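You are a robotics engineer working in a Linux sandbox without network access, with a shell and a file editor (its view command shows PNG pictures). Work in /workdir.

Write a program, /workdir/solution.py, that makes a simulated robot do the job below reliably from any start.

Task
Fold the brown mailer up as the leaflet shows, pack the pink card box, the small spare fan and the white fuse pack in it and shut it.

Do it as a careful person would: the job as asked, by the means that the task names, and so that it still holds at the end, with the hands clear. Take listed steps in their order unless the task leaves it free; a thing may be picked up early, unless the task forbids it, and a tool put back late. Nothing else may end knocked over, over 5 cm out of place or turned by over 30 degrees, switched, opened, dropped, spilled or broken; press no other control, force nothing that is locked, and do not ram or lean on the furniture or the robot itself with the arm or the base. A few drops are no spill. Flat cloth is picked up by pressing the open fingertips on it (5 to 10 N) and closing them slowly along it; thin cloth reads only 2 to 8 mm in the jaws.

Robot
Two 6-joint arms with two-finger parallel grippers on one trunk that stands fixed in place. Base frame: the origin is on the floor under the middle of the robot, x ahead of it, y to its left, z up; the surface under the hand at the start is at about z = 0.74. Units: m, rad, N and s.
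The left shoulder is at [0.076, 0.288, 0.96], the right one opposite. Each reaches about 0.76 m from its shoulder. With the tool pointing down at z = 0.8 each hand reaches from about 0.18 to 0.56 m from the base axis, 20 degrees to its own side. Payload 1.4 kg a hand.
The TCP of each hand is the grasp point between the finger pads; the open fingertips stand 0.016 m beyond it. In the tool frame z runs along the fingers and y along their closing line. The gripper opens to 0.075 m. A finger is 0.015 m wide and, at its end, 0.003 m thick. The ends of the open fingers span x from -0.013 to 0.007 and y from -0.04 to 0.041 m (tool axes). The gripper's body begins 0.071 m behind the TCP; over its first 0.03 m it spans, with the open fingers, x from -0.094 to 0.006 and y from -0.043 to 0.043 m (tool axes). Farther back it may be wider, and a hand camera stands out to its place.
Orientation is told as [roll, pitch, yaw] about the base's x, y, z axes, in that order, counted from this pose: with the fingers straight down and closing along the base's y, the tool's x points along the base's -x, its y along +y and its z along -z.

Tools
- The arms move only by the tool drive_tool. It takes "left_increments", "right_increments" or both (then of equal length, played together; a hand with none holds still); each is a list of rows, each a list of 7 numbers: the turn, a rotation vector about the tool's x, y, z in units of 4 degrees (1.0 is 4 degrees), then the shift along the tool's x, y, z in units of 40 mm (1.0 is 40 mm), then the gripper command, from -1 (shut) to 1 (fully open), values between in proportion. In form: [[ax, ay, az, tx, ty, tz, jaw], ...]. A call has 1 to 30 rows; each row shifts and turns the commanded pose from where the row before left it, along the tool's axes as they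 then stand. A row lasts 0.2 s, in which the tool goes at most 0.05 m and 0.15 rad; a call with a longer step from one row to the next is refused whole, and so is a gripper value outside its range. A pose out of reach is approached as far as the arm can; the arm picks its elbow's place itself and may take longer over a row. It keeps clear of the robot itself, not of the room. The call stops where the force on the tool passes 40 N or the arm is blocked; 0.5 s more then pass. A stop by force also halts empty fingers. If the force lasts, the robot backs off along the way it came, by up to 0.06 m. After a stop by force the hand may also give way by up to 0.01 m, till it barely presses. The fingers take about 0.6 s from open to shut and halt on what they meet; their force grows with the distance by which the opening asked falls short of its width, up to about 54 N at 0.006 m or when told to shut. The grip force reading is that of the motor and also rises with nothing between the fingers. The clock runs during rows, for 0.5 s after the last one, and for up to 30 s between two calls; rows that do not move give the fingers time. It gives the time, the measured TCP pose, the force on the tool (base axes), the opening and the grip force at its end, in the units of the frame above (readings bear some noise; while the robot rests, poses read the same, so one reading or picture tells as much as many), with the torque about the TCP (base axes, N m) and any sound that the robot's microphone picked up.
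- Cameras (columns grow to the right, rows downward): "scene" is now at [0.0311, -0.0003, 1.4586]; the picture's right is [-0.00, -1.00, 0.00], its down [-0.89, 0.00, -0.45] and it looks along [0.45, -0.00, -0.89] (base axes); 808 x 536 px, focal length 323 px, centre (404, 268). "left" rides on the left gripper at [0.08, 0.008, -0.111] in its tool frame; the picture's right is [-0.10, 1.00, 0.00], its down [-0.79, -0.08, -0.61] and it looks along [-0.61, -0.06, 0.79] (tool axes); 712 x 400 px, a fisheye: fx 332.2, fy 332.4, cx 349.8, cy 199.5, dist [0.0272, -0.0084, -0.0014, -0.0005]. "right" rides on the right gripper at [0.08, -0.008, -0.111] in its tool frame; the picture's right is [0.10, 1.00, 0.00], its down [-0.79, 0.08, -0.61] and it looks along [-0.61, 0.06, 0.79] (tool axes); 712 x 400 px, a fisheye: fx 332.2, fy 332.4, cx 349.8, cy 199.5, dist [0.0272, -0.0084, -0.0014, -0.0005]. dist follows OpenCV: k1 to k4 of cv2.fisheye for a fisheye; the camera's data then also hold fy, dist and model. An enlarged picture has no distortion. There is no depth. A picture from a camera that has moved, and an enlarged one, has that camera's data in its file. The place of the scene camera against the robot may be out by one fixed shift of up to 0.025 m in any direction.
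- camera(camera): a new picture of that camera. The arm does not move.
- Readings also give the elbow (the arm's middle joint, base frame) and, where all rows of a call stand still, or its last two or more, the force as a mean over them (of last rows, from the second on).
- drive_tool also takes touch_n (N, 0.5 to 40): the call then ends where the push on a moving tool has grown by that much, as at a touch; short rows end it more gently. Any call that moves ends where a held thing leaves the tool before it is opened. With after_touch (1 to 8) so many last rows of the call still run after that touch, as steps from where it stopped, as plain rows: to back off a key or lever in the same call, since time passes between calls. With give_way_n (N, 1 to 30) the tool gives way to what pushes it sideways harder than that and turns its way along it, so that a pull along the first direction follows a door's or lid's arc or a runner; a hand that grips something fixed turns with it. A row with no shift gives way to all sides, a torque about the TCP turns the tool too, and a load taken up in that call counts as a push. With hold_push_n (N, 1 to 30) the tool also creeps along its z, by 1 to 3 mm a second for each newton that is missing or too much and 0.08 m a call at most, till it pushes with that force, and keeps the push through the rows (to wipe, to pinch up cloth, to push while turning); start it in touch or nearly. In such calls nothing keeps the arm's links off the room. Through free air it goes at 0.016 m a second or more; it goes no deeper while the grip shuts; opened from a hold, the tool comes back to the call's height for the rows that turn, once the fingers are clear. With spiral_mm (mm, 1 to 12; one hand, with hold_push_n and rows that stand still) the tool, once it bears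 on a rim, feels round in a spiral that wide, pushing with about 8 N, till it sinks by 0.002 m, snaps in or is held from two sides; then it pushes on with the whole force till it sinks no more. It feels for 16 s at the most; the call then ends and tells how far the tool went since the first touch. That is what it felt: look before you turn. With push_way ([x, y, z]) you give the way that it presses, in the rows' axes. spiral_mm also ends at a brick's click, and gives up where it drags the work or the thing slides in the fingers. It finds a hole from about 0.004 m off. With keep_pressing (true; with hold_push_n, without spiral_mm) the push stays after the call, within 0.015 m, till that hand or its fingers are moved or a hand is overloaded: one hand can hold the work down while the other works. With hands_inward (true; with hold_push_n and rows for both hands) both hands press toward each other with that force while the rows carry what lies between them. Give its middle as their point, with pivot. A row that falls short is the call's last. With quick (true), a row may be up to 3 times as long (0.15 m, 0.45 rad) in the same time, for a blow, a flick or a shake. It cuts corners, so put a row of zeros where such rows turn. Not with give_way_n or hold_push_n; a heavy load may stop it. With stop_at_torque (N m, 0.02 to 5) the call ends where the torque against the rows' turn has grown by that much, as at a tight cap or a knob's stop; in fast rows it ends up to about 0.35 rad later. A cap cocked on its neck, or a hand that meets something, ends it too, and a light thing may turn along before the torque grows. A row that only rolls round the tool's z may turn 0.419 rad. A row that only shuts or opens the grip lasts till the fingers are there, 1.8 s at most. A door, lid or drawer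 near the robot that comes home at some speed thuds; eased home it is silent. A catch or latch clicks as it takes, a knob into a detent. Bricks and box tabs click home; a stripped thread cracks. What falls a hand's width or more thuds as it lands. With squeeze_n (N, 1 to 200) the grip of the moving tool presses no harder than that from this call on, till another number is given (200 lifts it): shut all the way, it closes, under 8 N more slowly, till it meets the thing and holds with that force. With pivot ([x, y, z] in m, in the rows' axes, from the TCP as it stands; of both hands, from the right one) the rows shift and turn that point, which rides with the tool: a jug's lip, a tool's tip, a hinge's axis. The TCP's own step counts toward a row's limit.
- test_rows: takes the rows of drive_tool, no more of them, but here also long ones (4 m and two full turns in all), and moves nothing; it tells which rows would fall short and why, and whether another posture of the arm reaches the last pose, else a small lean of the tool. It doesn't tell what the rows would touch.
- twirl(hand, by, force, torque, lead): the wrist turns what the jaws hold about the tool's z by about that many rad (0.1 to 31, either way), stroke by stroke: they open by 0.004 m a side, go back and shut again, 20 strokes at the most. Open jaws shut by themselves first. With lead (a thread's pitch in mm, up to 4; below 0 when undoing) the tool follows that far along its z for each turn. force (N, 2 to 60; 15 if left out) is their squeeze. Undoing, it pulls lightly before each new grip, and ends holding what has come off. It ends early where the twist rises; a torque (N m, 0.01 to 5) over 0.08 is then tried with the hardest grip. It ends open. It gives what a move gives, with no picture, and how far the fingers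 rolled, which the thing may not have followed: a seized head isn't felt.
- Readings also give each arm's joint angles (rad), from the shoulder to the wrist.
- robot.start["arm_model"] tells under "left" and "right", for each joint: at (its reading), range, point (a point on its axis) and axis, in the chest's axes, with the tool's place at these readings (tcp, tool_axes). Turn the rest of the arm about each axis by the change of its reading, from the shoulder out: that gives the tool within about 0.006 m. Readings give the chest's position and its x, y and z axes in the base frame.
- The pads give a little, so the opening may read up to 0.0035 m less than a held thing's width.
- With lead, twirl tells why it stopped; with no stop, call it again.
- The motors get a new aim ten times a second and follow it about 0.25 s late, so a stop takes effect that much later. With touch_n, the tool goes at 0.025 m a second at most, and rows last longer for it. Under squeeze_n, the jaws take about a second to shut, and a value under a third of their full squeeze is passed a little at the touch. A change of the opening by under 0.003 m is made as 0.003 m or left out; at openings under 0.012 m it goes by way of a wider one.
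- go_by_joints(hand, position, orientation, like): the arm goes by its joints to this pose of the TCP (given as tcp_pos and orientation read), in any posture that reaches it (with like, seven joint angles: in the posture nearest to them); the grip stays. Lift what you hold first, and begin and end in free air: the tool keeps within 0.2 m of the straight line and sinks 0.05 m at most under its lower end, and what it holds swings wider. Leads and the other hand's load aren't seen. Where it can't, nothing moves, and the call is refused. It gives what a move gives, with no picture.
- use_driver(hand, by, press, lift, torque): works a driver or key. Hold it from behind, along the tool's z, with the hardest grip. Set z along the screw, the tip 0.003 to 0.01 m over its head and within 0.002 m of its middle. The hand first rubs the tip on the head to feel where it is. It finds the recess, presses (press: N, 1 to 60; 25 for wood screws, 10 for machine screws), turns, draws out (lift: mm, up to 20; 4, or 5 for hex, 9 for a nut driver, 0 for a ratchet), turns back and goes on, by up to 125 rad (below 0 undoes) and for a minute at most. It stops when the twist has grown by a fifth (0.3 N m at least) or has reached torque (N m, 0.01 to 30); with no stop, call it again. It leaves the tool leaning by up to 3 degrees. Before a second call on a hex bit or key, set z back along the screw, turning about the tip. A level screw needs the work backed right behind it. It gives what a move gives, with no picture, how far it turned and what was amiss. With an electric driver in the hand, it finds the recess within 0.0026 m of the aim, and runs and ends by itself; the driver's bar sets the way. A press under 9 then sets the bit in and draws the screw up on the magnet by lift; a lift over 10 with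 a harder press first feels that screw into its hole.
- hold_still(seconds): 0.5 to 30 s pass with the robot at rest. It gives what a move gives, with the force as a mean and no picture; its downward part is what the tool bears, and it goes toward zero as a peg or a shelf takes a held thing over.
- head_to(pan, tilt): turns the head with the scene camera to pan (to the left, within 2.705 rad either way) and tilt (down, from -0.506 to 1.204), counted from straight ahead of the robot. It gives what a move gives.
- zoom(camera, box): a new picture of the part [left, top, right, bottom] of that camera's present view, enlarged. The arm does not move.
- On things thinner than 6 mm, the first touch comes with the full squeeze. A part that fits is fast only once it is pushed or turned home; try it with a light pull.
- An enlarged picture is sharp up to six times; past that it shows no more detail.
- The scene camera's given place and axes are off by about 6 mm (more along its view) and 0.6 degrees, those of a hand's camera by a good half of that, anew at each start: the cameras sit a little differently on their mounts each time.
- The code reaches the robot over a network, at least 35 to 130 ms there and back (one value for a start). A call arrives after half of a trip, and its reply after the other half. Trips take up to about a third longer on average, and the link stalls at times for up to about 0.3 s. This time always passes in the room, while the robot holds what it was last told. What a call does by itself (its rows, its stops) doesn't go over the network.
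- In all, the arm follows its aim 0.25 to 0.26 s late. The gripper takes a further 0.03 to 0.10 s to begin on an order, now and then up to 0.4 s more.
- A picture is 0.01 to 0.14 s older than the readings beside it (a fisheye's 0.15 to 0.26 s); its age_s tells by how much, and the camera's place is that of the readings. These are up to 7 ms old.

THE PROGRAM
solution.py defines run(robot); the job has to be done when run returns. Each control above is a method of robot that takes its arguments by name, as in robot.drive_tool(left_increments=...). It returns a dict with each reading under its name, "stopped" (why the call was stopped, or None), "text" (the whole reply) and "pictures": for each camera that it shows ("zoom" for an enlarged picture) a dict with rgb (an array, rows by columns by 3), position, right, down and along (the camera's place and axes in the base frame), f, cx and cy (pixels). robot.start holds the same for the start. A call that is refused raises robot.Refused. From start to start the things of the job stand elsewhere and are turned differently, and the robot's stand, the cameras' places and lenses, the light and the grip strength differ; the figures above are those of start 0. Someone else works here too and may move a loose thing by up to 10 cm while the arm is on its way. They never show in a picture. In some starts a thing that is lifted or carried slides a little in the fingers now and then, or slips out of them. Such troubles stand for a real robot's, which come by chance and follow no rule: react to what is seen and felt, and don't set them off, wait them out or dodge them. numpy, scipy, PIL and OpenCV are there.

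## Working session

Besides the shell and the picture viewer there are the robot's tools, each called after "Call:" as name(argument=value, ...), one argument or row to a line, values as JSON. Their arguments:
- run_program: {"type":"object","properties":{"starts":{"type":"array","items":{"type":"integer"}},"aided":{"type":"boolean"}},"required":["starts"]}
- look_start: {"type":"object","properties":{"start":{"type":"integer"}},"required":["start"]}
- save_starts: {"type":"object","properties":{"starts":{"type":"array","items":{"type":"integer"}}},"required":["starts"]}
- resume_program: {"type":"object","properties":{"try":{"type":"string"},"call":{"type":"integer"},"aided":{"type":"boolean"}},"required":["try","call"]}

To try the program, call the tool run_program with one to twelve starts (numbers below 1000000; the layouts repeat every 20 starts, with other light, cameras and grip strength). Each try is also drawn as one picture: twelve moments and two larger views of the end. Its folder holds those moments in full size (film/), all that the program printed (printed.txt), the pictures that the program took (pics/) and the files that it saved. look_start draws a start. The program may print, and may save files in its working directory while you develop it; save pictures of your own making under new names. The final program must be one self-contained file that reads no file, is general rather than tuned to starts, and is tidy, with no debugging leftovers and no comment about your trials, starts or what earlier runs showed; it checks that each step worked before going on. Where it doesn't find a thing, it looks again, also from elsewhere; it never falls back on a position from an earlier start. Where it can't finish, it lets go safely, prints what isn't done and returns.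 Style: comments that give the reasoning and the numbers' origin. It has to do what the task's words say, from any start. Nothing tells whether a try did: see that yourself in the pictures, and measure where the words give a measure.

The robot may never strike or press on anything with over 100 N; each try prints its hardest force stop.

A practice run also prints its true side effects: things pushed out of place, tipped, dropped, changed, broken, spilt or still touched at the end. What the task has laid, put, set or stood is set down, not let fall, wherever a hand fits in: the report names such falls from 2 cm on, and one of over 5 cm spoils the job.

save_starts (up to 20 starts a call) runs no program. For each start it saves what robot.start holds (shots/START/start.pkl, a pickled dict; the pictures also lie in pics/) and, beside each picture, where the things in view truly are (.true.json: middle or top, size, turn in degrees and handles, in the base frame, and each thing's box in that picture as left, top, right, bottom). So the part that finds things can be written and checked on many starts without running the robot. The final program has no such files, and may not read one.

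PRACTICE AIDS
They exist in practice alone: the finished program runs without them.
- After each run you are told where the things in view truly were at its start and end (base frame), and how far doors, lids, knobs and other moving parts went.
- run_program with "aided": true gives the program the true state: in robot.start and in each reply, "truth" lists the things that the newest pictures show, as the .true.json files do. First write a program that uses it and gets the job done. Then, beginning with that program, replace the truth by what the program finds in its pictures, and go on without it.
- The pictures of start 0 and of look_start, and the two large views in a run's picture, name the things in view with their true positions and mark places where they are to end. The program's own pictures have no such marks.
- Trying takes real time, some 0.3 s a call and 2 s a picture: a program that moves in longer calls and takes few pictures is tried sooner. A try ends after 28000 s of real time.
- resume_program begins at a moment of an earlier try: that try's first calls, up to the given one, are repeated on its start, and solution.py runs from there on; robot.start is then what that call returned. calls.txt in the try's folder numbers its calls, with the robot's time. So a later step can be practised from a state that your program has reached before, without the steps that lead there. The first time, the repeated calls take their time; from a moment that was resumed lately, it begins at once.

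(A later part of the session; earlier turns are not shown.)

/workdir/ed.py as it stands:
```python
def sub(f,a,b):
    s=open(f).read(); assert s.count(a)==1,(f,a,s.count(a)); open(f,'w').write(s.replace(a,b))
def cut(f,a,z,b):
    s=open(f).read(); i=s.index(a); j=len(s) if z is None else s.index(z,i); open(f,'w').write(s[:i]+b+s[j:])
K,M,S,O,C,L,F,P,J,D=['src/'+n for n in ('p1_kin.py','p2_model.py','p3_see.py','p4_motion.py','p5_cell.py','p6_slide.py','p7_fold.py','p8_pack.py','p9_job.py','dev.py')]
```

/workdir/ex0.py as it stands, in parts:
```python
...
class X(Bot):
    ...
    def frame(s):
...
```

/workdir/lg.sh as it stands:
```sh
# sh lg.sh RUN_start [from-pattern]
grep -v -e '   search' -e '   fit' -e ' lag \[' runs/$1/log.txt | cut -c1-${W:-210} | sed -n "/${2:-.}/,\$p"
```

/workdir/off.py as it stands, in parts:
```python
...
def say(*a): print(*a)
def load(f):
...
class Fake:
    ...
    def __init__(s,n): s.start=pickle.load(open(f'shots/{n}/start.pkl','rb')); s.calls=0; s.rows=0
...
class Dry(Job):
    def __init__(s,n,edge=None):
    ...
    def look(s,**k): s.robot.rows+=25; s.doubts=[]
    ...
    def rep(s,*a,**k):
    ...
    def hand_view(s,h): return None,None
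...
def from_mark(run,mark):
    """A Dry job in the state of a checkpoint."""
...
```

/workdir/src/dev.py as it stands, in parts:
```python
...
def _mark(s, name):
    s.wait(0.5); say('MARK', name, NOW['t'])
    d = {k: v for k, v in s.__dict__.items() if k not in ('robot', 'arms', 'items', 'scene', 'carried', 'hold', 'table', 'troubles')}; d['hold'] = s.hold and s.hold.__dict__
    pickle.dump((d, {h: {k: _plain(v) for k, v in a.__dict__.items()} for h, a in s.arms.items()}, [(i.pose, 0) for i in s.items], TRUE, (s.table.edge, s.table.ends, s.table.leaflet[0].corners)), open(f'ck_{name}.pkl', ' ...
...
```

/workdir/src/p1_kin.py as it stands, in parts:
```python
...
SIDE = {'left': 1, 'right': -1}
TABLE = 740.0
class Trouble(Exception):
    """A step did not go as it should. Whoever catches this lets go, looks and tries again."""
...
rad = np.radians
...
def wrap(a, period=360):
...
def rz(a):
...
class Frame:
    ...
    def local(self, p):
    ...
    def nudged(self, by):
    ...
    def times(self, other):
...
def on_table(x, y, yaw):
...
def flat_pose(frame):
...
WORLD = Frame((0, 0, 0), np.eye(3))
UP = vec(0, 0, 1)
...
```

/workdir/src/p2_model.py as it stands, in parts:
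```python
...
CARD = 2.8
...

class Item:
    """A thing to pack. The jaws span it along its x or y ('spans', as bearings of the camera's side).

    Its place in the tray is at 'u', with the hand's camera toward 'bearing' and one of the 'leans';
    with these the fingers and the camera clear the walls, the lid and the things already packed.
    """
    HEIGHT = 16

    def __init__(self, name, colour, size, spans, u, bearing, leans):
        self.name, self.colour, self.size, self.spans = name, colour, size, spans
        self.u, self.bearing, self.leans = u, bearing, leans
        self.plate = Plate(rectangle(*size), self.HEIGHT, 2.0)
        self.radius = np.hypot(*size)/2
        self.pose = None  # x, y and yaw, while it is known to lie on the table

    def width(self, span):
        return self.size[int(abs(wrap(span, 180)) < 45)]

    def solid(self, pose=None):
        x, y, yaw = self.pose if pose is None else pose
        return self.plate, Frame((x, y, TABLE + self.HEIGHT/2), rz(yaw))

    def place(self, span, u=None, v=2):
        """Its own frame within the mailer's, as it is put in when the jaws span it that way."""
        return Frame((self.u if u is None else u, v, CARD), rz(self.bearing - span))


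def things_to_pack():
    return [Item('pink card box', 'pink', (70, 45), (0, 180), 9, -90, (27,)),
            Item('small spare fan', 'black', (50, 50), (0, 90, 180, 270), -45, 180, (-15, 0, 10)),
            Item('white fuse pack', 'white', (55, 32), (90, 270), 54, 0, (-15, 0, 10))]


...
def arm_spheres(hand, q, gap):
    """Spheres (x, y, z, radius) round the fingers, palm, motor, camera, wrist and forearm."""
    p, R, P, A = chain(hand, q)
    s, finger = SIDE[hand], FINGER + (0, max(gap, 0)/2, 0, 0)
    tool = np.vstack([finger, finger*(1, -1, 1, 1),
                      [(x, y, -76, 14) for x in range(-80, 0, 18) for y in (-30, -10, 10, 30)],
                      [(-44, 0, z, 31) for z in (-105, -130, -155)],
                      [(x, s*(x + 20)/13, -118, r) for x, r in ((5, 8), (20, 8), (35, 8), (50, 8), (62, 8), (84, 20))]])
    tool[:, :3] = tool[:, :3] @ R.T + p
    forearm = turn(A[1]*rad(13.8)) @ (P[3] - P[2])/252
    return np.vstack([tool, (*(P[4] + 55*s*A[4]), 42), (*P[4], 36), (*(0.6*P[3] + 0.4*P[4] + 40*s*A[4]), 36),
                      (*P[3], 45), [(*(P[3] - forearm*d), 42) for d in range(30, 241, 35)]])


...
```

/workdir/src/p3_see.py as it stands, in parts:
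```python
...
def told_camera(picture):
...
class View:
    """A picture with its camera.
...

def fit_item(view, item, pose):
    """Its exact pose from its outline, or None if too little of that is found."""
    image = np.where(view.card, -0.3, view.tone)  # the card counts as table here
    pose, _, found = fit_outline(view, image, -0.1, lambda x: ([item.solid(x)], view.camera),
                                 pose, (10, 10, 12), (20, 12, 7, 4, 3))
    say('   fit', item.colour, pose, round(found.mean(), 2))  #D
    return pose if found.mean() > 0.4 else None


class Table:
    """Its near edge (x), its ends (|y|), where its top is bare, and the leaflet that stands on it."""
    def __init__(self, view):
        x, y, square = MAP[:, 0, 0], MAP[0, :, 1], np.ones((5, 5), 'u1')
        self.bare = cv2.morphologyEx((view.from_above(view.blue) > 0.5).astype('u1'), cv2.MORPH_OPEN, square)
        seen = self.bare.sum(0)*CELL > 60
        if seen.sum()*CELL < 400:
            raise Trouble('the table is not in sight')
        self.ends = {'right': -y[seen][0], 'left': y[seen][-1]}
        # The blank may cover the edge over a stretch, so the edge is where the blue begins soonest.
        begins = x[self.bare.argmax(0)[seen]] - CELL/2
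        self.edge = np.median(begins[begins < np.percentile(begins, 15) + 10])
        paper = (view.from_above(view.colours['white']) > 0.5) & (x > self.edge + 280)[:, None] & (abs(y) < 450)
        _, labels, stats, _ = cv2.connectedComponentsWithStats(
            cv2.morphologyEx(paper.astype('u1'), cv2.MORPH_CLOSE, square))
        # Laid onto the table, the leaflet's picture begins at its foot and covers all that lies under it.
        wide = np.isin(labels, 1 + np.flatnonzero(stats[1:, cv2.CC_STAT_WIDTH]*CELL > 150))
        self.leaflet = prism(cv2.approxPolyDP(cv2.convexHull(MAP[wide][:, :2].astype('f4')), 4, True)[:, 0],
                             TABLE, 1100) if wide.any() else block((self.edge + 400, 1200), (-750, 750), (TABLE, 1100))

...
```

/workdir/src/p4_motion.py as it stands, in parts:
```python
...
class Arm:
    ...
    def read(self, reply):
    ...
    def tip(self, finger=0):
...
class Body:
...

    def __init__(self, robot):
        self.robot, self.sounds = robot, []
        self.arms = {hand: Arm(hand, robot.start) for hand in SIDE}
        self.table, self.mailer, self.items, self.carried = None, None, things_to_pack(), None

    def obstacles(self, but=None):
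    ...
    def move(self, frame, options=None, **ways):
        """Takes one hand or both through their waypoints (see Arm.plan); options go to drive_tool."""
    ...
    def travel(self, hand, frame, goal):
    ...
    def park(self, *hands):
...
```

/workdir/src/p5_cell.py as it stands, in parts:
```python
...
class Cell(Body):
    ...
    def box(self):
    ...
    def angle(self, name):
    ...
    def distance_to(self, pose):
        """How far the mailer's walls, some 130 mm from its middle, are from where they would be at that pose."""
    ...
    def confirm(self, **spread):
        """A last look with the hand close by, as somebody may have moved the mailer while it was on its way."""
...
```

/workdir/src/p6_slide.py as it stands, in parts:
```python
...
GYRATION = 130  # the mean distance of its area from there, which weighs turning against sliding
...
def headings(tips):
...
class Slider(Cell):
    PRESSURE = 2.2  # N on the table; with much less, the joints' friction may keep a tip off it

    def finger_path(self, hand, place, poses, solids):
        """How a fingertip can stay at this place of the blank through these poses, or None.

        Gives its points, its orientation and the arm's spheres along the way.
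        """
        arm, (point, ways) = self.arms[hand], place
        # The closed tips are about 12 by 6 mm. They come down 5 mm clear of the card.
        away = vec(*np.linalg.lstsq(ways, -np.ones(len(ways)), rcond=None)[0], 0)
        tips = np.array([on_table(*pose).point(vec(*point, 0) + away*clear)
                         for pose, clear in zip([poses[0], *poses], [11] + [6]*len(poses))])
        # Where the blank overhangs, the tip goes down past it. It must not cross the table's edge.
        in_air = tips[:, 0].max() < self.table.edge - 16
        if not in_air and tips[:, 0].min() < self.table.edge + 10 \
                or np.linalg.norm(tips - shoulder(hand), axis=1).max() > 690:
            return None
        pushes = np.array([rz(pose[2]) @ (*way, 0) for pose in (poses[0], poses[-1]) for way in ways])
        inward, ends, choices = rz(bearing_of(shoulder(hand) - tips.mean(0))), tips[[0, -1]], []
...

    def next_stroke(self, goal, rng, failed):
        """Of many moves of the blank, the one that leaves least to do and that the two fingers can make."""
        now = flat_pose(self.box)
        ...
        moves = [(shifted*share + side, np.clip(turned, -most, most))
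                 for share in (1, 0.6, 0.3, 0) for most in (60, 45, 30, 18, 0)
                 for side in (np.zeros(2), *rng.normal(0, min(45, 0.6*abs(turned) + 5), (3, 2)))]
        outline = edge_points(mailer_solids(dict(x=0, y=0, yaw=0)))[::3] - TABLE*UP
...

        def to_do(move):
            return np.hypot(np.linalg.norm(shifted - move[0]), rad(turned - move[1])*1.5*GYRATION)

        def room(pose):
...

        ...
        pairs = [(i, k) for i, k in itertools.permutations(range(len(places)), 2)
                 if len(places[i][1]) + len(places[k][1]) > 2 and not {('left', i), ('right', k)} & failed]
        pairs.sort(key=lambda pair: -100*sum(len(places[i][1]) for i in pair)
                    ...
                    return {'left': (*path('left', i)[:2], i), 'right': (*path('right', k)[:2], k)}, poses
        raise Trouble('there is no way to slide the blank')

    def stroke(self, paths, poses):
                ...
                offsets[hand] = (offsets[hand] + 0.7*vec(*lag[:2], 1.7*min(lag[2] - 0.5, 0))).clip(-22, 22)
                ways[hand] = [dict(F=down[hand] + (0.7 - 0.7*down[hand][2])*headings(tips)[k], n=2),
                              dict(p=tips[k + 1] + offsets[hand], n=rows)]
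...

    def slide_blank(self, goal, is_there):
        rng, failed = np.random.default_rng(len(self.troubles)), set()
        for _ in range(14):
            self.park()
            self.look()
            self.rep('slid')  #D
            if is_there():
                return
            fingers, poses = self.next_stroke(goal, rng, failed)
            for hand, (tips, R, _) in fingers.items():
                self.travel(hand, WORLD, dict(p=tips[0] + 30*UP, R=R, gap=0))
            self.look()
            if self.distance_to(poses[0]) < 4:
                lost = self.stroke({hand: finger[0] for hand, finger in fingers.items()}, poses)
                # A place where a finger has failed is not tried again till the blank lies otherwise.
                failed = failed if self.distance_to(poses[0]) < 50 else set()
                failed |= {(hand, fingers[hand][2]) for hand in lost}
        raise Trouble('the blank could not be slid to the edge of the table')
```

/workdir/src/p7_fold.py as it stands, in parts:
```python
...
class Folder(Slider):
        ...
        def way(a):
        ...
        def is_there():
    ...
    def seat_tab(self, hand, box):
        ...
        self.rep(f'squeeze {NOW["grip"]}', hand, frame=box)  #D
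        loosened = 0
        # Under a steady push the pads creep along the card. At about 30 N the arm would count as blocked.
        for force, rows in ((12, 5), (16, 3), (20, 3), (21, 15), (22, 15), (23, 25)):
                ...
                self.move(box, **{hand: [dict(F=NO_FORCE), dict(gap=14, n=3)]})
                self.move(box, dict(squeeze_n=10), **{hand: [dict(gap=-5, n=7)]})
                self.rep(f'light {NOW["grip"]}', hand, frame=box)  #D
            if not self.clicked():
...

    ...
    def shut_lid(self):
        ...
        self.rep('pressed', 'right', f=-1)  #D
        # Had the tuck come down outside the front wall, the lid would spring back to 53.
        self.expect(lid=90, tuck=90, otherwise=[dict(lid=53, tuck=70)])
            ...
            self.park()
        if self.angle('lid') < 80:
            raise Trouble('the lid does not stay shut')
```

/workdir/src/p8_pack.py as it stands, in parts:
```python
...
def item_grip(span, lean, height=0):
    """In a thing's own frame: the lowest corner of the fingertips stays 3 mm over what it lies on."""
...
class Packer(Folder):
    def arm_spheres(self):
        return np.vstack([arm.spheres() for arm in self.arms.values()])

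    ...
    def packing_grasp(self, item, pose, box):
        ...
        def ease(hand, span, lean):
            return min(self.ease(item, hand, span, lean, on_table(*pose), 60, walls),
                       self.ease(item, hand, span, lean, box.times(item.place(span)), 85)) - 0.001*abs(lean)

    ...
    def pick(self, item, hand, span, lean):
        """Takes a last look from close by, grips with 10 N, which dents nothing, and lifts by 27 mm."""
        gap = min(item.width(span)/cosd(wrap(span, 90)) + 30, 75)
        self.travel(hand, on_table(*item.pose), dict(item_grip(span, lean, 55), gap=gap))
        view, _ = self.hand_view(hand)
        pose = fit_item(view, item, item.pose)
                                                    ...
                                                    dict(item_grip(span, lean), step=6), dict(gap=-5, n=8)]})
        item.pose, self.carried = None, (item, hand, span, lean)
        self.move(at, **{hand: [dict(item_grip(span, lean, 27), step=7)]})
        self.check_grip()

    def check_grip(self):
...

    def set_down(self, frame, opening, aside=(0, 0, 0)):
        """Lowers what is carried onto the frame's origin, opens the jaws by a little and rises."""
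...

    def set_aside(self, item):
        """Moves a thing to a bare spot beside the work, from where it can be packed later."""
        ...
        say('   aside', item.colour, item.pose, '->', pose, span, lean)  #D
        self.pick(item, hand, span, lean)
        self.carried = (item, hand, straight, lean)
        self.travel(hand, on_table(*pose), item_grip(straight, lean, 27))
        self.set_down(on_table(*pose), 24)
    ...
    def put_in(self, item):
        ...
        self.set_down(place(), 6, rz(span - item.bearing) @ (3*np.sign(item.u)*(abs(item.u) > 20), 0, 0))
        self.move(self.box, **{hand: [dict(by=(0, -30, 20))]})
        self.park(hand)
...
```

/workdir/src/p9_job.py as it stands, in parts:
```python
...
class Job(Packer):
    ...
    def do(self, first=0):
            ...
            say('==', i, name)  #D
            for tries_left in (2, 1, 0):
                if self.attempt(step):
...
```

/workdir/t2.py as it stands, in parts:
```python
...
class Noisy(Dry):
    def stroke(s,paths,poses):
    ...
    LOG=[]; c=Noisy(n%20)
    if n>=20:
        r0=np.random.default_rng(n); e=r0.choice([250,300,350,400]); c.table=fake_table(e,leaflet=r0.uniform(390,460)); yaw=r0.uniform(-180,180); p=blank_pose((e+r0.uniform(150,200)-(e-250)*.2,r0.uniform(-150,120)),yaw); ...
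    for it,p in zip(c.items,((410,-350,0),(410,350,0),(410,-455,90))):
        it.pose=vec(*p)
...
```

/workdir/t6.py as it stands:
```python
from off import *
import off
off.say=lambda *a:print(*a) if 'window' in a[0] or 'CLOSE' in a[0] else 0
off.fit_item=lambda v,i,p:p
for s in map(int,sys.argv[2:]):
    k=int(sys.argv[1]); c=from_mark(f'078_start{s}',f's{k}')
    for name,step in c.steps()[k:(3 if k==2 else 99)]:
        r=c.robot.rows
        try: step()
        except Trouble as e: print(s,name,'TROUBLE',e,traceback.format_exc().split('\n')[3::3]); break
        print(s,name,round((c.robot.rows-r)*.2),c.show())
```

```bash
cd /workdir; sh lg.sh 084_start15 'MARK flapR' | sed -n '1,/== 6/p' | cut -c1-170; for s in 0 3 7 8 11 12 13 14 16 17; do echo -n "$s: "; grep -e ' light' -e ' drag' -e 'heard' runs/084_start$s/log.txt | awk '/light/{printf "L%s%s ",$3,$4} /drag/{printf "d%s ",$3} /heard/{printf "CLICK "}'; echo; done
```

```text
MARK flapR 1184.2
1198 nudged r[122,61,119] g0.0 F[-1,-4,2] x=463 z=5 tilt=5 wingR=6 back=89 outerR=31 topR=1 front=92
1206 side up z=1 tilt=0 wingR=1 beR=89 back=86 outerR=86 topR=5 innerR=4 front=87
1210 roll 90 back=84 outerR=90 topR=74 innerR=10
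1214 roll 160 topR=95 innerR=60
1218 squeeze (56.8, 39.2) r[86,5,21] g8.5 F[6,-4,1] topR=70 innerR=110
1222 light (57.2, 24.8) r[87,5,20] g8.7 F[2,-1,0] topR=68 innerR=112
1226 light (57.3, 21.9) r[87,5,20] g8.9 F[3,-1,0] topR=70 innerR=110
1230 light (57.1, 25.7) r[87,5,20] g8.9 F[2,-1,1] 
1234 light (57.4, 25.1) r[86,4,21] g8.9 F[2,-1,0] 
1236 drag 12 (57.3, 25.1) r[87,1,17] g8.9 F[-1,0,-13] 
1237 drag 16 (57.1, 25.0) r[88,1,16] g8.9 F[-1,1,-17] 
1238 drag 20 (56.6, 25.2) r[88,-1,15] g8.9 F[1,-1,-18] 
1242 drag 21 (57.4, 24.8) r[89,-1,15] g8.9 F[0,1,-21] 
1246 drag 22 (57.0, 25.4) r[90,-2,14] g8.9 F[1,0,-22] topR=72 innerR=108
1251 drag 23 (57.2, 25.6) r[90,-2,14] g8.9 F[0,-1,-22] topR=74 innerR=106
   seen #121 wrong0 n214 x=459(-3.8~0.1) y=43(-2.3~0.1) yaw=-100(-0.2~0.1) outerR=89(-1.0~0.3) topR=81(+6.6~10.0) innerR=99(-5.5~10.0) back=86(+0.7~0.4) lid=-20(-2.3~0.8)
1278 nudged r[121,63,117] g0.0 F[1,-5,1] z=3 tilt=3 wingR=5 back=91 topR=76 innerR=103 front=90
1289 squeeze (56.9, 35.9) r[87,2,15] g8.7 F[2,0,-1] z=0 tilt=0 wingR=1 front=87
1293 light (56.7, 32.1) r[87,2,15] g8.7 F[0,1,0] 
1297 light (56.7, 19.1) r[87,1,15] g9.0 F[-1,2,0] topR=78
1301 light (57.1, 26.7) r[87,1,15] g8.9 F[0,1,0] 
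1305 light (57.2, 30.2) r[88,2,15] g8.9 F[0,1,0] 
1306 drag 12 (57.2, 30.6) r[88,0,12] g8.9 F[1,0,-11] 
1308 drag 16 (57.4, 30.5) r[89,-2,11] g8.9 F[-1,1,-15] 
1309 drag 20 (56.9, 30.1) r[90,-3,10] g8.9 F[2,-1,-18] 
1313 drag 21 (57.1, 30.4) r[89,-3,10] g8.9 F[2,0,-20] 
1316 drag 22 (56.8, 29.7) r[89,-4,9] g8.9 F[1,-1,-22] 
1322 drag 23 (56.9, 30.8) r[90,-4,9] g8.9 F[0,0,-22] innerR=101
   seen #122 wrong0 n205 x=459(-4.0~0.1) y=42(-2.6~0.1) yaw=-100(-0.3~0.1) outerR=89(-0.9~0.3) topR=81(+2.4~10.0) innerR=99(-1.6~10.0) back=92(+1.0~0.5) lid=-20(-2.3~0.8)
1336 TROUBLE the side wall did not click into its slot l[-55,-56,26] g2.2 F[1,0,-13] r[546,-143,213] g25.8 F[0,-1,0] 
['attempt:2032', '<lambda>:2011', 'fold_side:1701']
   seen #123 wrong7 n263 x=460(-4.4~0.1) y=42(-2.0~0.1) yaw=-100(-0.4~0.0)
   seen #124 wrong4 n222 x=460(-4.4~0.1) y=42(-2.1~0.1) yaw=-100(-0.3~0.1)
1361 pinched wall l[-55,-51,29] g2.2 F[1,-1,-3] front=90
1364 carried l[-55,-51,31] g2.2 F[0,4,-1] x=467 y=43 z=2
   held [ 463.1   40.4 -100.2]
   seen #125 wrong0 n194 x=464(-3.2~0.1) y=40(-3.0~0.1) yaw=-101(-0.6~0.1) back=91(+1.4~0.6) lid=-23(-4.5~1.0)
MARK earsR 1367.6
MARK flapR 1368.8
1381 nudged r[118,67,114] g0.0 F[1,-7,1] tilt=2 wingR=4
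   NOTE heard: click
1391 squeeze (57.1, 37.9) r[87,3,12] g8.5 F[-1,1,0] z=0 tilt=0 wingR=1 topR=80 front=88
   seen #126 wrong0 n202 x=463(-3.7~0.1) y=40(-1.9~0.1) yaw=-101(-0.6~0.1) outerR=89(-0.9~0.3) topR=81(+1.7~10.0) innerR=99(-0.9~10.0) back=91(+1.3~0.5) lid=-21(-2.6~0.9)
MARK s6 1405.2
== 6 fold the left side
0: L(54.4,17.8) d12 d16 CLICK d20 L(24.2,54.1) L(22.8,53.6) L(24.3,54.4) L(23.8,54.3) d12 d16 d20 d21 d22 CLICK d23 
3: L(59.4,35.0) L(59.7,20.8) L(59.6,12.6) d12 d16 CLICK d20 L(12.4,59.7) d12 d16 CLICK d20 
7: L(55.4,30.8) CLICK L(55.2,13.7) L(24.5,54.8) L(17.8,55.0) d12 d16 L(13.6,54.8) CLICK d20 
8: L(58.5,20.7) L(58.8,11.7) d12 CLICK d16 L(14.8,58.9) d12 d16 CLICK d20 
11: L(54.0,18.1) L(53.3,18.2) L(53.4,21.1) L(54.5,19.7) d12 d16 d20 d21 CLICK d22 L(14.4,53.8) d12 L(30.5,53.4) L(18.4,53.8) L(11.5,54.1) CLICK d16 
12: L(53.8,23.9) L(53.4,23.3) L(53.7,23.8) L(54.4,11.0) d12 CLICK d16 L(18.6,54.0) L(26.7,54.0) L(27.5,54.0) L(28.6,54.2) d12 d16 CLICK d20 
13: L(59.9,36.2) L(60.1,14.8) d12 d16 d20 L(59.9,34.8) L(60.0,34.3) d21 d22 d23 L(60.0,21.1) L(60.0,12.1) d12 CLICK d16 L(19.1,59.9) L(12.9,59.8) d12 d16 CLICK d20 
14: L(55.1,19.0) L(55.4,18.5) L(55.1,13.0) d12 d16 CLICK d20 L(30.1,55.0) CLICK L(29.0,54.9) 
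16: L(56.9,33.0) L(57.0,31.5) L(57.1,31.5) CLICK L(57.3,18.9) L(13.8,56.9) d12 CLICK d16 
17: L(52.0,28.9) L(51.9,29.3) L(51.8,28.6) L(52.0,17.7) d12 d16 CLICK d20 L(7.7,52.1) CLICK d12 
```

```bash
cd /workdir; cat > e_.py <<'E'
from ed import *
# leaflet
sub(S,'''        _, labels, stats, _ = cv2.connectedComponentsWithStats(
            cv2.morphologyEx(paper.astype('u1'), cv2.MORPH_CLOSE, square))
''','''        # Where card meets table the colours mix to a thin white line, which the opening takes away.
        paper = cv2.morphologyEx(paper.astype('u1'), cv2.MORPH_OPEN, square[:3, :3])
        _, labels, stats, _ = cv2.connectedComponentsWithStats(cv2.morphologyEx(paper, cv2.MORPH_CLOSE, square))
''')
# upper arm
sub(M if 0 else K if 'def arm_spheres' in open(K).read() else M,'''(*P[3], 45), [(*(P[3] - forearm*d), 42) for d in range(30, 241, 35)]])''','''(*P[3], 45), [(*(P[3] - forearm*d), 42) for d in range(30, 241, 35)],
                      [(*p, 58) for p in np.linspace(P[1], P[2], 5)[2:]]])''')
sub(K if 'def arm_spheres' in open(K).read() else M,'motor, camera, wrist and forearm."""','motor, camera, wrist, forearm and elbow."""')
# slide
sub(L,"    PRESSURE = 2.2  # N on the table; with much less, the joints' friction may keep a tip off it\n",
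"""    PRESSURE = 2.6  # N on the table; with much less, the joints' friction may keep a tip off it
    DRAG = 0.6  # the share of that which is allowed for friction; with too much, a tip hops onto the card
""")
sub(L,"They come down 5 mm clear of the card.","They come down 8 mm clear of the card.")
sub(L,"[11] + [6]*len(poses)","[14] + [6]*len(poses)")
sub(L,"(0.7 - 0.7*down[hand][2])*headings(tips)[k]","(0.3 - self.DRAG*down[hand][2])*headings(tips)[k]")
sub(L,'''            return np.hypot(np.linalg.norm(shifted - move[0]), rad(turned - move[1])*1.5*GYRATION)
''','''            # Too far out counts threefold, since from there the fingers cannot reach round the blank to bring it back.
            x, y = move[0] - shifted
            return np.linalg.norm((max(3*x, -x), y, rad(turned - move[1])*1.5*GYRATION))
''')
sub(L,"def next_stroke(self, goal, rng, failed):","def next_stroke(self, goal):")
sub(L,"*rng.normal(0, min(45","*self.random.normal(0, min(45")
sub(L,"('right', k)} & failed]","('right', k)} & self.failed]")
cut(L,"    def slide_blank(self",None,'''    def slide_blank(self, goal, is_there):
        for _ in range(12):
            self.park()
            self.look()
            self.rep('slid')  #D
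            if is_there():
                return
            fingers, poses = self.next_stroke(goal)
            # A place where a finger has failed is not tried again till the blank lies otherwise.
            failed, self.failed = self.failed, self.failed | {(hand, place) for hand, (*_, place) in fingers.items()}
            for hand, (tips, R, _) in fingers.items():
                self.travel(hand, WORLD, dict(p=tips[0] + 30*UP, R=R, gap=0))
            self.look()
            if self.distance_to(poses[0]) < 4:
                lost = self.stroke({hand: tips for hand, (tips, *_) in fingers.items()}, poses)
                failed = failed if self.distance_to(poses[0]) < 50 else set()
                failed |= {(hand, fingers[hand][2]) for hand in lost}
            self.failed = failed
        raise Trouble('the blank could not be slid to the edge of the table')
''')
sub(L,"        raise Trouble('there is no way to slide the blank')","        self.failed = set()\n        raise Trouble('there is no way to slide the blank')")
sub(L,"    def finger_path(self",'''    def __init__(self, robot):
        super().__init__(robot)
        self.random, self.failed = np.random.default_rng(0), set()

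    def finger_path(self''')
# tries
sub(J,"for tries_left in (2, 1, 0):","for tries_left in (4, 3, 2, 1, 0):")
# lid
sub(F,"        # Had the tuck come down outside","        # The shut lid's top is 65 mm high, and 13 mm higher when a wing stands on one of the things.\n        home = self.box.local(self.arms['right'].tip(-1))[2] < 70\n        # Had the tuck come down outside")
sub(F,"        if self.angle('lid') < 80:\n","        if self.angle('lid') < 81 or not home:\n")
# tab experiment
sub(F,'''                self.move(box, dict(squeeze_n=10), **{hand: [dict(gap=-5, n=7)]})
''','''                self.move(box, dict(squeeze_n=10), **{hand: [dict(gap=-5, n=7)]}) if loosened > 2 else self.move(box, **{hand: [dict(gap=shut - 0.6, n=5)]})
''')
sub(F,"        loosened = 0\n","        loosened, shut = 0, self.arms[hand].opening\n")
# packing
f=K if 'class Item' in open(K).read() else M
sub(f,'''    Its place in the tray is at 'u', with the hand's camera toward 'bearing' and one of the 'leans';
    with these the fingers and the camera clear the walls, the lid and the things already packed.
''','''    It comes down in the tray at the first 'u', clear of the walls and of the card box, and is then moved in
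    to the second, out of the way of the lid's wings (u = 76). The hand has its camera toward 'bearing' and
    one of the 'leans'; with these it clears the walls, the lid and the things already packed.
''')
sub(f,"    def solid(self, pose=None):","    def solid(self, pose=None, lift=0):")
sub(f,"TABLE + self.HEIGHT/2), rz(yaw))","TABLE + self.HEIGHT/2 + lift), rz(yaw))")
sub(f,'''    def place(self, span, u=None, v=2):
        """Its own frame within the mailer's, as it is put in when the jaws span it that way."""
        return Frame((self.u if u is None else u, v, CARD), rz(self.bearing - span))''','''    def place(self, span, u, v=1):
        """Its own frame within the mailer's, as it is put in when the jaws span it that way."""
        return Frame((u, v, CARD), rz(self.bearing - span))''')
sub(f,"(0, 180), 9, -90","(0, 180), (7, 7), -90"); sub(f,"270), -45, 180","270), (-48, -39), 180"); sub(f,"(90, 270), 54, 0","(90, 270), (56, 51), 0")
sub(S,'''def fit_item(view, item, pose):''','''def fit_item(view, item, pose, lift=0):''')
sub(S,"[item.solid(x)]","[item.solid(x, lift)]")
sub(P,"box.times(item.place(span)), 85)","box.times(item.place(span, item.u[0])), 85)")
sub(P,'''        """Takes a last look from close by, grips with 10 N, which dents nothing, and lifts by 27 mm."""''','''        """Takes a last look from close by, grips with 10 N, which dents nothing, and lifts by 27 mm.

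        Gives the fingertips' place in the thing's frame.
        """''')
sub(P,'''        item.pose, self.carried = None, (item, hand, span, lean)
        self.move(at, **{hand: [dict(item_grip(span, lean, 27), step=7)]})
        self.check_grip()
''','''        item.pose, self.carried, tips = None, (item, hand, span, lean), at.local(self.arms[hand].tip())
        self.move(at, **{hand: [dict(item_grip(span, lean, 27), step=7)]})
        self.check_grip()
        return tips
''')
cut(P,"    def set_down(self","    def set_aside",'''    def set_down(self, frame, opening):
        """Lowers what is carried onto the frame's origin, opens the jaws by a little and rises."""
        item, hand, span, lean = self.carried
        self.check_grip()
        self.move(frame, **{hand: [dict(item_grip(span, lean, 4), step=4), dict(item_grip(span, lean, -0.5), step=3),
                                   dict(n=2)]})
        self.check_grip()
        self.carried = None
        self.move(frame, **{hand: [dict(gap=min(item.width(span) + opening, 75), n=5)]})
        self.move(frame, dict(squeeze_n=200), **{hand: [dict(by=40*UP, step=8), dict(by=40*UP, step=14)]})

''')
cut(P,"        self.pick(item, hand, span, lean)\n\n        def place","        self.move(self.box, **{hand: [dict(by=(0, -30, 20))]})",'''        tips, arm, beside = self.pick(item, hand, span, lean), self.arms[hand], (-SIDE[hand]*165, -30)
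        # It is carried low as far as the tray's side, so that it would not fall far if it slipped.
        side = self.box.times(item.place(span, *beside))
        self.travel(hand, side, item_grip(span, lean, 27))
        self.check_grip()
        # The jaws centre it only one way. The other way it may be gripped off its middle, or may have slid.
        view, _ = self.hand_view(hand)
        pose = fit_item(view, item, flat_pose(side), arm.tip()[2] - TABLE - tips[2])
        along = rz(span)[:, 0]
        say('   in hand', round(tips @ along, 1), pose is not None and (round(on_table(*pose).local(arm.tip()) @ along, 1), round(wrap(pose[2] - flat_pose(side)[2]), 1)), 'z', round(tips[2], 1))  #D
        tips = tips if pose is None else on_table(*pose).local(arm.tip())
        self.confirm()

        def place(*at):
            return self.box.times(item.place(span, *at)).times(Frame(along*(tips @ along), np.eye(3)))

        self.move(WORLD, **{hand: [dict(item_grip(span, lean, height), frame=place(*at), step=step)
                                   for at, height, step in ((beside, 78, 12), ((item.u[0], -10), 78, 14),
                                                            (item.u[:1], 70, 8), (item.u[:1], 5, 7))]})
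        self.set_down(place(item.u[1]), 6)
''')
sub(D,"if k not in ('robot', 'arms',","if k not in ('random', 'robot', 'arms',")
sub('t1.py',"lambda v,i,p:p","lambda v,i,p,l=0:p"); sub('t6.py',"lambda v,i,p:p","lambda v,i,p,l=0:p")
E
python3 e_.py; cat > d1.py <<'E'
from off import *
for d in sorted(glob.glob('runs/084_start*')+glob.glob('runs/078_start[24569]')+['runs/078_start10']):
    c=from_mark(d[5:],'s1'); f=sorted(glob.glob(d+'/pics/*scene.png'))[4]; p=load(f); t=Table(View(p,told_camera(p).nudged(c.scene_error))); n=len(t.leaflet[0].corners)//2
    print(d[5:],t.edge,t.leaflet[0].corners[:n,:2].round().astype(int).tolist())
E
python3 d1.py; sed -i 's/^    if n>=20:/    if len(sys.argv)>4: c.__dict__.update({k:v for k,v in from_mark(f"084_start{n}","s2").__dict__.items() if k!="random"}); c.random=np.random.default_rng(seed)\n    if n>=20:/; s/^    for it,p in zip(c.items,(/    for it,p in zip(c.items*(len(sys.argv)<5),(/' t2.py;  (timeout 550 python3 t2.py 0 1,1,1,12,15 v r > o1.txt 2>&1 &  timeout 550 python3 t2.py 1 1,1,15,12,17,11 v r > o2.txt 2>&1; wait); cat o1.txt o2.txt
```

```text
078_start10 253.5 [[762, 84], [756, 78], [717, -240], [711, -336], [999, -441], [999, 90]]
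078_start2 391.5 [[999, 300], [765, 222], [906, -171], [999, -177]]
078_start4 295.5 [[804, 141], [795, 111], [753, -279], [984, -348], [999, -348], [999, 156]]
078_start5 286.5 [[771, 105], [762, 33], [744, -315], [999, -396], [999, 120]]
078_start6 349.5 [[999, 189], [864, 165], [765, 138], [837, -174], [867, -270], [999, -288]]
078_start9 283.5 [[999, 201], [804, 174], [768, 162], [783, -231], [792, -258], [999, -297]]
084_start0 250.5 [[999, 207], [978, 207], [678, 141], [687, 54], [738, -246], [750, -276], [999, -321]]
084_start1 349.5 [[744, 105], [780, -273], [789, -312], [807, -321], [999, -366], [999, 141]]
084_start11 238.5 [[999, 117], [690, 87], [684, 81], [702, -330], [711, -339], [984, -420], [999, -420]]
084_start12 298.5 [[999, 195], [750, 153], [798, -264], [999, -306]]
084_start13 349.5 [[999, 255], [786, 204], [852, -210], [999, -228]]
084_start14 295.5 [[999, 303], [723, 228], [795, -186], [999, -207]]
084_start15 346.5 [[861, 222], [849, 216], [810, -201], [999, -243], [999, 240]]
084_start16 334.5 [[999, 210], [786, 180], [777, 171], [780, -246], [999, -291]]
084_start17 301.5 [[999, 246], [855, 225], [810, 213], [792, -48], [789, -207], [999, -249]]
084_start3 247.5 [[999, 330], [738, 261], [732, 255], [753, -162], [999, -192]]
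084_start7 295.5 [[801, 147], [795, 141], [759, -219], [759, -273], [999, -342], [999, 165]]
084_start8 241.5 [[999, 171], [750, 153], [741, 147], [669, -246], [672, -267], [999, -372]]
1 349.5 [555.6 -90.3  70.4] ok 8 137 [] 
   window 299.5 339.5
   stroke [555.6 -90.3  70.4] -> [502.2 -55.9  10.4] [ 73.  209.3] [-133.2  -53.3] [False, False]
   stroke [513.8 -52.7  18.3] -> [473.  -29.7   0.3] [ 73.  209.3] [ -60 -115] [False, False]
   stroke [479.7 -26.5  -0. ] -> [497.6 -10.4 -30. ] [-73.  209.3] [ -60 -115] [False, False]
   stroke [502.7 -22.3 -27.6] -> [513.9 -31.4 -27.6] [-73.  209.3] [-220.3  -28. ] [False, True]
   stroke [513.2 -32.  -26.7] -> [494.1 -79.6 -26.7] [ 35.  270.5] [-133.2   53.3] [False, False]
   stroke [503.5 -78.8 -25.6] -> [ 488.9 -163.8  -25.6] [-73.  209.3] [-195.   -47.4] [False, True]
   stroke [ 490.  -164.   -25.3] -> [441.3 -46.9 -85.3] [-133.2   53.3] [133.2 -53.3] [False, False]
   stroke [444.9 -52.4 -82.4] -> [431.5   0.  -87. ] [-73.  209.3] [133.2 -53.3] [False, False]
1 349.5 [555.6 -90.3  70.4] ok 7 116 [] 
   window 299.5 339.5
   stroke [555.6 -90.3  70.4] -> [502.2 -55.9  10.4] [ 73.  209.3] [-133.2  -53.3] [False, False]
   stroke [520.6 -50.1  16.8] -> [477.2 -27.5  -1.2] [ 73.  209.3] [ -60 -115] [False, False]
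   stroke [489.2 -20.5   2.9] -> [500.3 -11.9 -27.1] [-73.  209.3] [-195.   -47.4] [False, True]
   stroke [499.6 -13.  -24.8] -> [513.4 -25.3 -24.8] [-73.  209.3] [  60 -115] [False, False]
   stroke [513.8 -22.4 -25.4] -> [496.  -80.8 -25.4] [ 35.  270.5] [-133.2   53.3] [False, False]
   stroke [495.2 -71.5 -25. ] -> [ 467.4 -125.7  -25. ] [ 35.  270.5] [-133.2   53.3] [False, False]
   stroke [ 473.9 -117.9  -27.8] -> [431.5  -0.  -87. ] [-101  119] [133.2 -53.3] [False, False]
1 349.5 [555.6 -90.3  70.4] ok 7 81 [] 
   window 299.5 339.5
   stroke [555.6 -90.3  70.4] -> [502.2 -55.9  10.4] [ 73.  209.3] [-133.2  -53.3] [False, False]
   stroke [508.6 -49.9  16. ] -> [468.5 -27.2  -2. ] [ 73.  209.3] [ -60 -115] [False, False]
   stroke [468.3 -29.4  -2.9] -> [495.1  -8.9 -32.9] [-73.  209.3] [ -60 -115] [False, False]
   stroke [503.8  -4.5 -29.9] -> [513.2 -18.5 -29.9] [-73.  209.3] [  60 -115] [False, False]
   stroke [517.3 -18.6 -29.6] -> [490.2 -76.9 -29.6] [ 35.  270.5] [-133.2   53.3] [False, False]
   stroke [491.7 -78.1 -31.5] -> [ 478.3 -155.9  -31.5] [-73.  209.3] [  60 -115] [False, False]
   stroke [ 487.2 -156.   -30.2] -> [431.5  -0.  -87. ] [-101  119] [133.2 -53.3] [False, False]
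12 298.5 [ 495.8 -158.3   31. ] ok 4 22 [] 
   window 248.5 288.5
   stroke [ 495.8 -158.3   31. ] -> [385.4 -89.8   1. ] [ 73.  209.3] [ -60 -115] [False, False]
   stroke [395.3 -91.7   4.4] -> [364.8 -86.  -25.6] [133.2  53.3] [  60 -115] [False, False]
   stroke [377.7 -85.  -21. ] -> [393.8 -34.6 -51. ] [-73.  209.3] [133.2 -53.3] [False, False]
   stroke [403.2 -36.9 -47.8] -> [380.5   0.  -87. ] [-101  119] [133.2 -53.3] [False, False]
15 346.5 [499.3 -26.4 105.1] ok 6 40 [] 
   window 296.5 336.5
   stroke [499.3 -26.4 105.1] -> [478.6 -16.3 150.1] [133.2 -53.3] [-101  119] [False, False]
   stroke [484.8 -14.3 148.8] -> [432.5  55.6 178.8] [101 119] [-101  119] [True, False]
   stroke [442.9  61.  179. ] -> [456.9  61.6 179. ] [133.2  53.3] [-133.2   53.3] [True, False]
   stroke [457.2  62.5 179.3] -> [414.6  45.4 224.3] [-133.2  -53.3] [ 73.  209.3] [False, False]
   stroke [ 411.    46.7 -138.2] -> [393.8 -19.4 -93.2] [-220.3  -28. ] [101 119] [False, False]
   stroke [398.2 -22.5 -93.6] -> [428.5   0.  -87. ] [  60 -115] [133.2  53.3] [True, False]
1 349.5 [555.6 -90.3  70.4] ok 5 54 [] 
   window 299.5 339.5
   stroke [555.6 -90.3  70.4] -> [502.2 -55.9  10.4] [ 73.  209.3] [-133.2  -53.3] [False, False]
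   stroke [512.7 -56.7  12.4] -> [462.2 -62.7  -5.6] [ 73.  209.3] [ -60 -115] [False, False]
   stroke [465.5 -60.6  -4. ] -> [468.9 -52.5 -22. ] [-73.  209.3] [-195.   -47.4] [False, True]
   stroke [472.2 -55.1 -22. ] -> [444.1 -33.8 -52. ] [ 35.  270.5] [-133.2  -53.3] [False, True]
   stroke [449.3 -37.7 -48.8] -> [431.5   0.  -87. ] [-133.2   53.3] [133.2 -53.3] [False, False]
1 349.5 [555.6 -90.3  70.4] ok 5 68 [] 
   window 299.5 339.5
   stroke [555.6 -90.3  70.4] -> [502.2 -55.9  10.4] [ 73.  209.3] [-133.2  -53.3] [False, False]
   stroke [513.6 -57.5  18.3] -> [466.4 -64.    0.3] [ 73.  209.3] [ -60 -115] [False, False]
   stroke [468.4 -65.1   2.1] -> [474.4 -83.5 -27.9] [-73.  209.3] [-195.   -47.4] [False, True]
   stroke [476.8 -90.9 -23.5] -> [460.9 -80.8 -41.5] [ 35.  270.5] [-133.2  -53.3] [False, True]
   stroke [460.6 -81.3 -41.2] -> [431.5   0.  -87. ] [-101  119] [133.2 -53.3] [False, False]
15 346.5 [499.3 -26.4 105.1] ok 5 38 [] 
   window 296.5 336.5
   stroke [499.3 -26.4 105.1] -> [476.4 -37.1 150.1] [133.2 -53.3] [-101  119] [False, False]
   stroke [479.8 -34.8 146.1] -> [421.6   8.2 191.1] [ -60 -115] [-133.2   53.3] [False, False]
   stroke [ 434.5    8.3 -173. ] -> [ 394.6  -14.3 -128. ] [-133.2  -53.3] [ 73.  209.3] [False, False]
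   stroke [ 400.4  -18.5 -128.8] -> [429.1  12.3 -98.8] [-133.2  -53.3] [133.2  53.3] [False, False]
   stroke [431.7  12.1 -98.5] -> [428.5   0.  -87. ] [-133.2  -53.3] [133.2  53.3] [False, False]
12 298.5 [ 495.8 -158.3   31. ] ok 3 17 [] 
   window 248.5 288.5
   stroke [ 495.8 -158.3   31. ] -> [408.4 -64.2   1. ] [ 73.  209.3] [ -60 -115] [False, False]
   stroke [411.9 -74.3   0.8] -> [359.6  38.7 -59.2] [-73.  209.3] [133.2 -53.3] [False, False]
   stroke [366.2  22.8 -56.2] -> [380.5   0.  -87. ] [-133.2   53.3] [133.2 -53.3] [False, False]
17 301.5 [ 471.6    0.7 -180. ] ok 2 4 [] 
   window 251.5 291.5
   stroke [ 471.6    0.7 -180. ] -> [ 411.2  -10.6 -120. ] [ -60 -115] [-133.2   53.3] [False, False]
   stroke [ 419.7   -8.1 -124.8] -> [383.5   0.  -87. ] [-133.2  -53.3] [133.2  53.3] [False, False]
11 238.5 [ 390.8  -78.8 -106.1] ok 2 23 [] 
   window 220.5 228.5
   stroke [ 390.8  -78.8 -106.1] -> [337.1 -50.7 -87. ] [-133.2   53.3] [133.2  53.3] [False, False]
   stroke [346.7 -54.8 -85.7] -> [336.5   0.  -87. ] [-133.2   53.3] [220.3  28. ] [False, False]
```

```bash
cd /workdir && ls && wc -l src/*.py && cat mk.sh && cat lg.sh
```

```text
cal.pkl
cal2.py
cal3.pkl
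cal3.py
cal4.py
cal5.py
calfix.py
chk.py
chk0.py
d1.py
d2.py
d_.py
dev.py
e_.py
ed.py
ex0.py
exp.py
exp_close.py
exp_normal.py
geo.py
kin.py
last.sh
lay.pkl
lg.sh
lib1.py
mk.sh
model.py
mont.py
motion.py
o1.txt
o2.txt
o3.txt
off.py
old
opt.py
pack.py
pics
plan0.py
runs
s1.py
s2.py
s3.py
s4.py
s5.py
see.py
shots
sim.py
solution.py
src
start0
steps.py
t1.py
t2.py
t3.py
t4.py
t5.py
t6.py
t7.py
t_.py
v1
vdev.py
vis0.py
    65 src/dev.py
     4 src/exp.py
   190 src/p1_kin.py
   170 src/p2_model.py
   243 src/p3_see.py
   286 src/p4_motion.py
   203 src/p5_cell.py
   196 src/p6_slide.py
   550 src/p7_fold.py
   181 src/p8_pack.py
    60 src/p9_job.py
  2148 total
# sh mk.sh [run_start mark]  -> dev build of solution.py; with a mark embeds that checkpoint and prints the call to resume from
cat src/p[1-9]*.py src/dev.py src/exp.py > solution.py
if [ -n "$2" ]; then d=runs/$1; python3 - $d $2 <<'P'
import sys,zlib,base64
d,m=sys.argv[1:]; t=[float(l.split()[2]) for l in open(d+'/log.txt') if l.startswith('MARK '+m+' ')][0]
open('solution.py','a').write("CK=%r\n"%base64.b64encode(zlib.compress(open(f'{d}/ck_{m}.pkl','rb').read())).decode())
print(d,min(((abs(float(l.split()[1])-t),l.strip()) for l in open(d+'/calls.txt') if 'hold_still' in l))[1])
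P
fi
# sh lg.sh RUN_start [from-pattern]
grep -v -e '   search' -e '   fit' -e ' lag \[' runs/$1/log.txt | cut -c1-${W:-210} | sed -n "/${2:-.}/,\$p"
```

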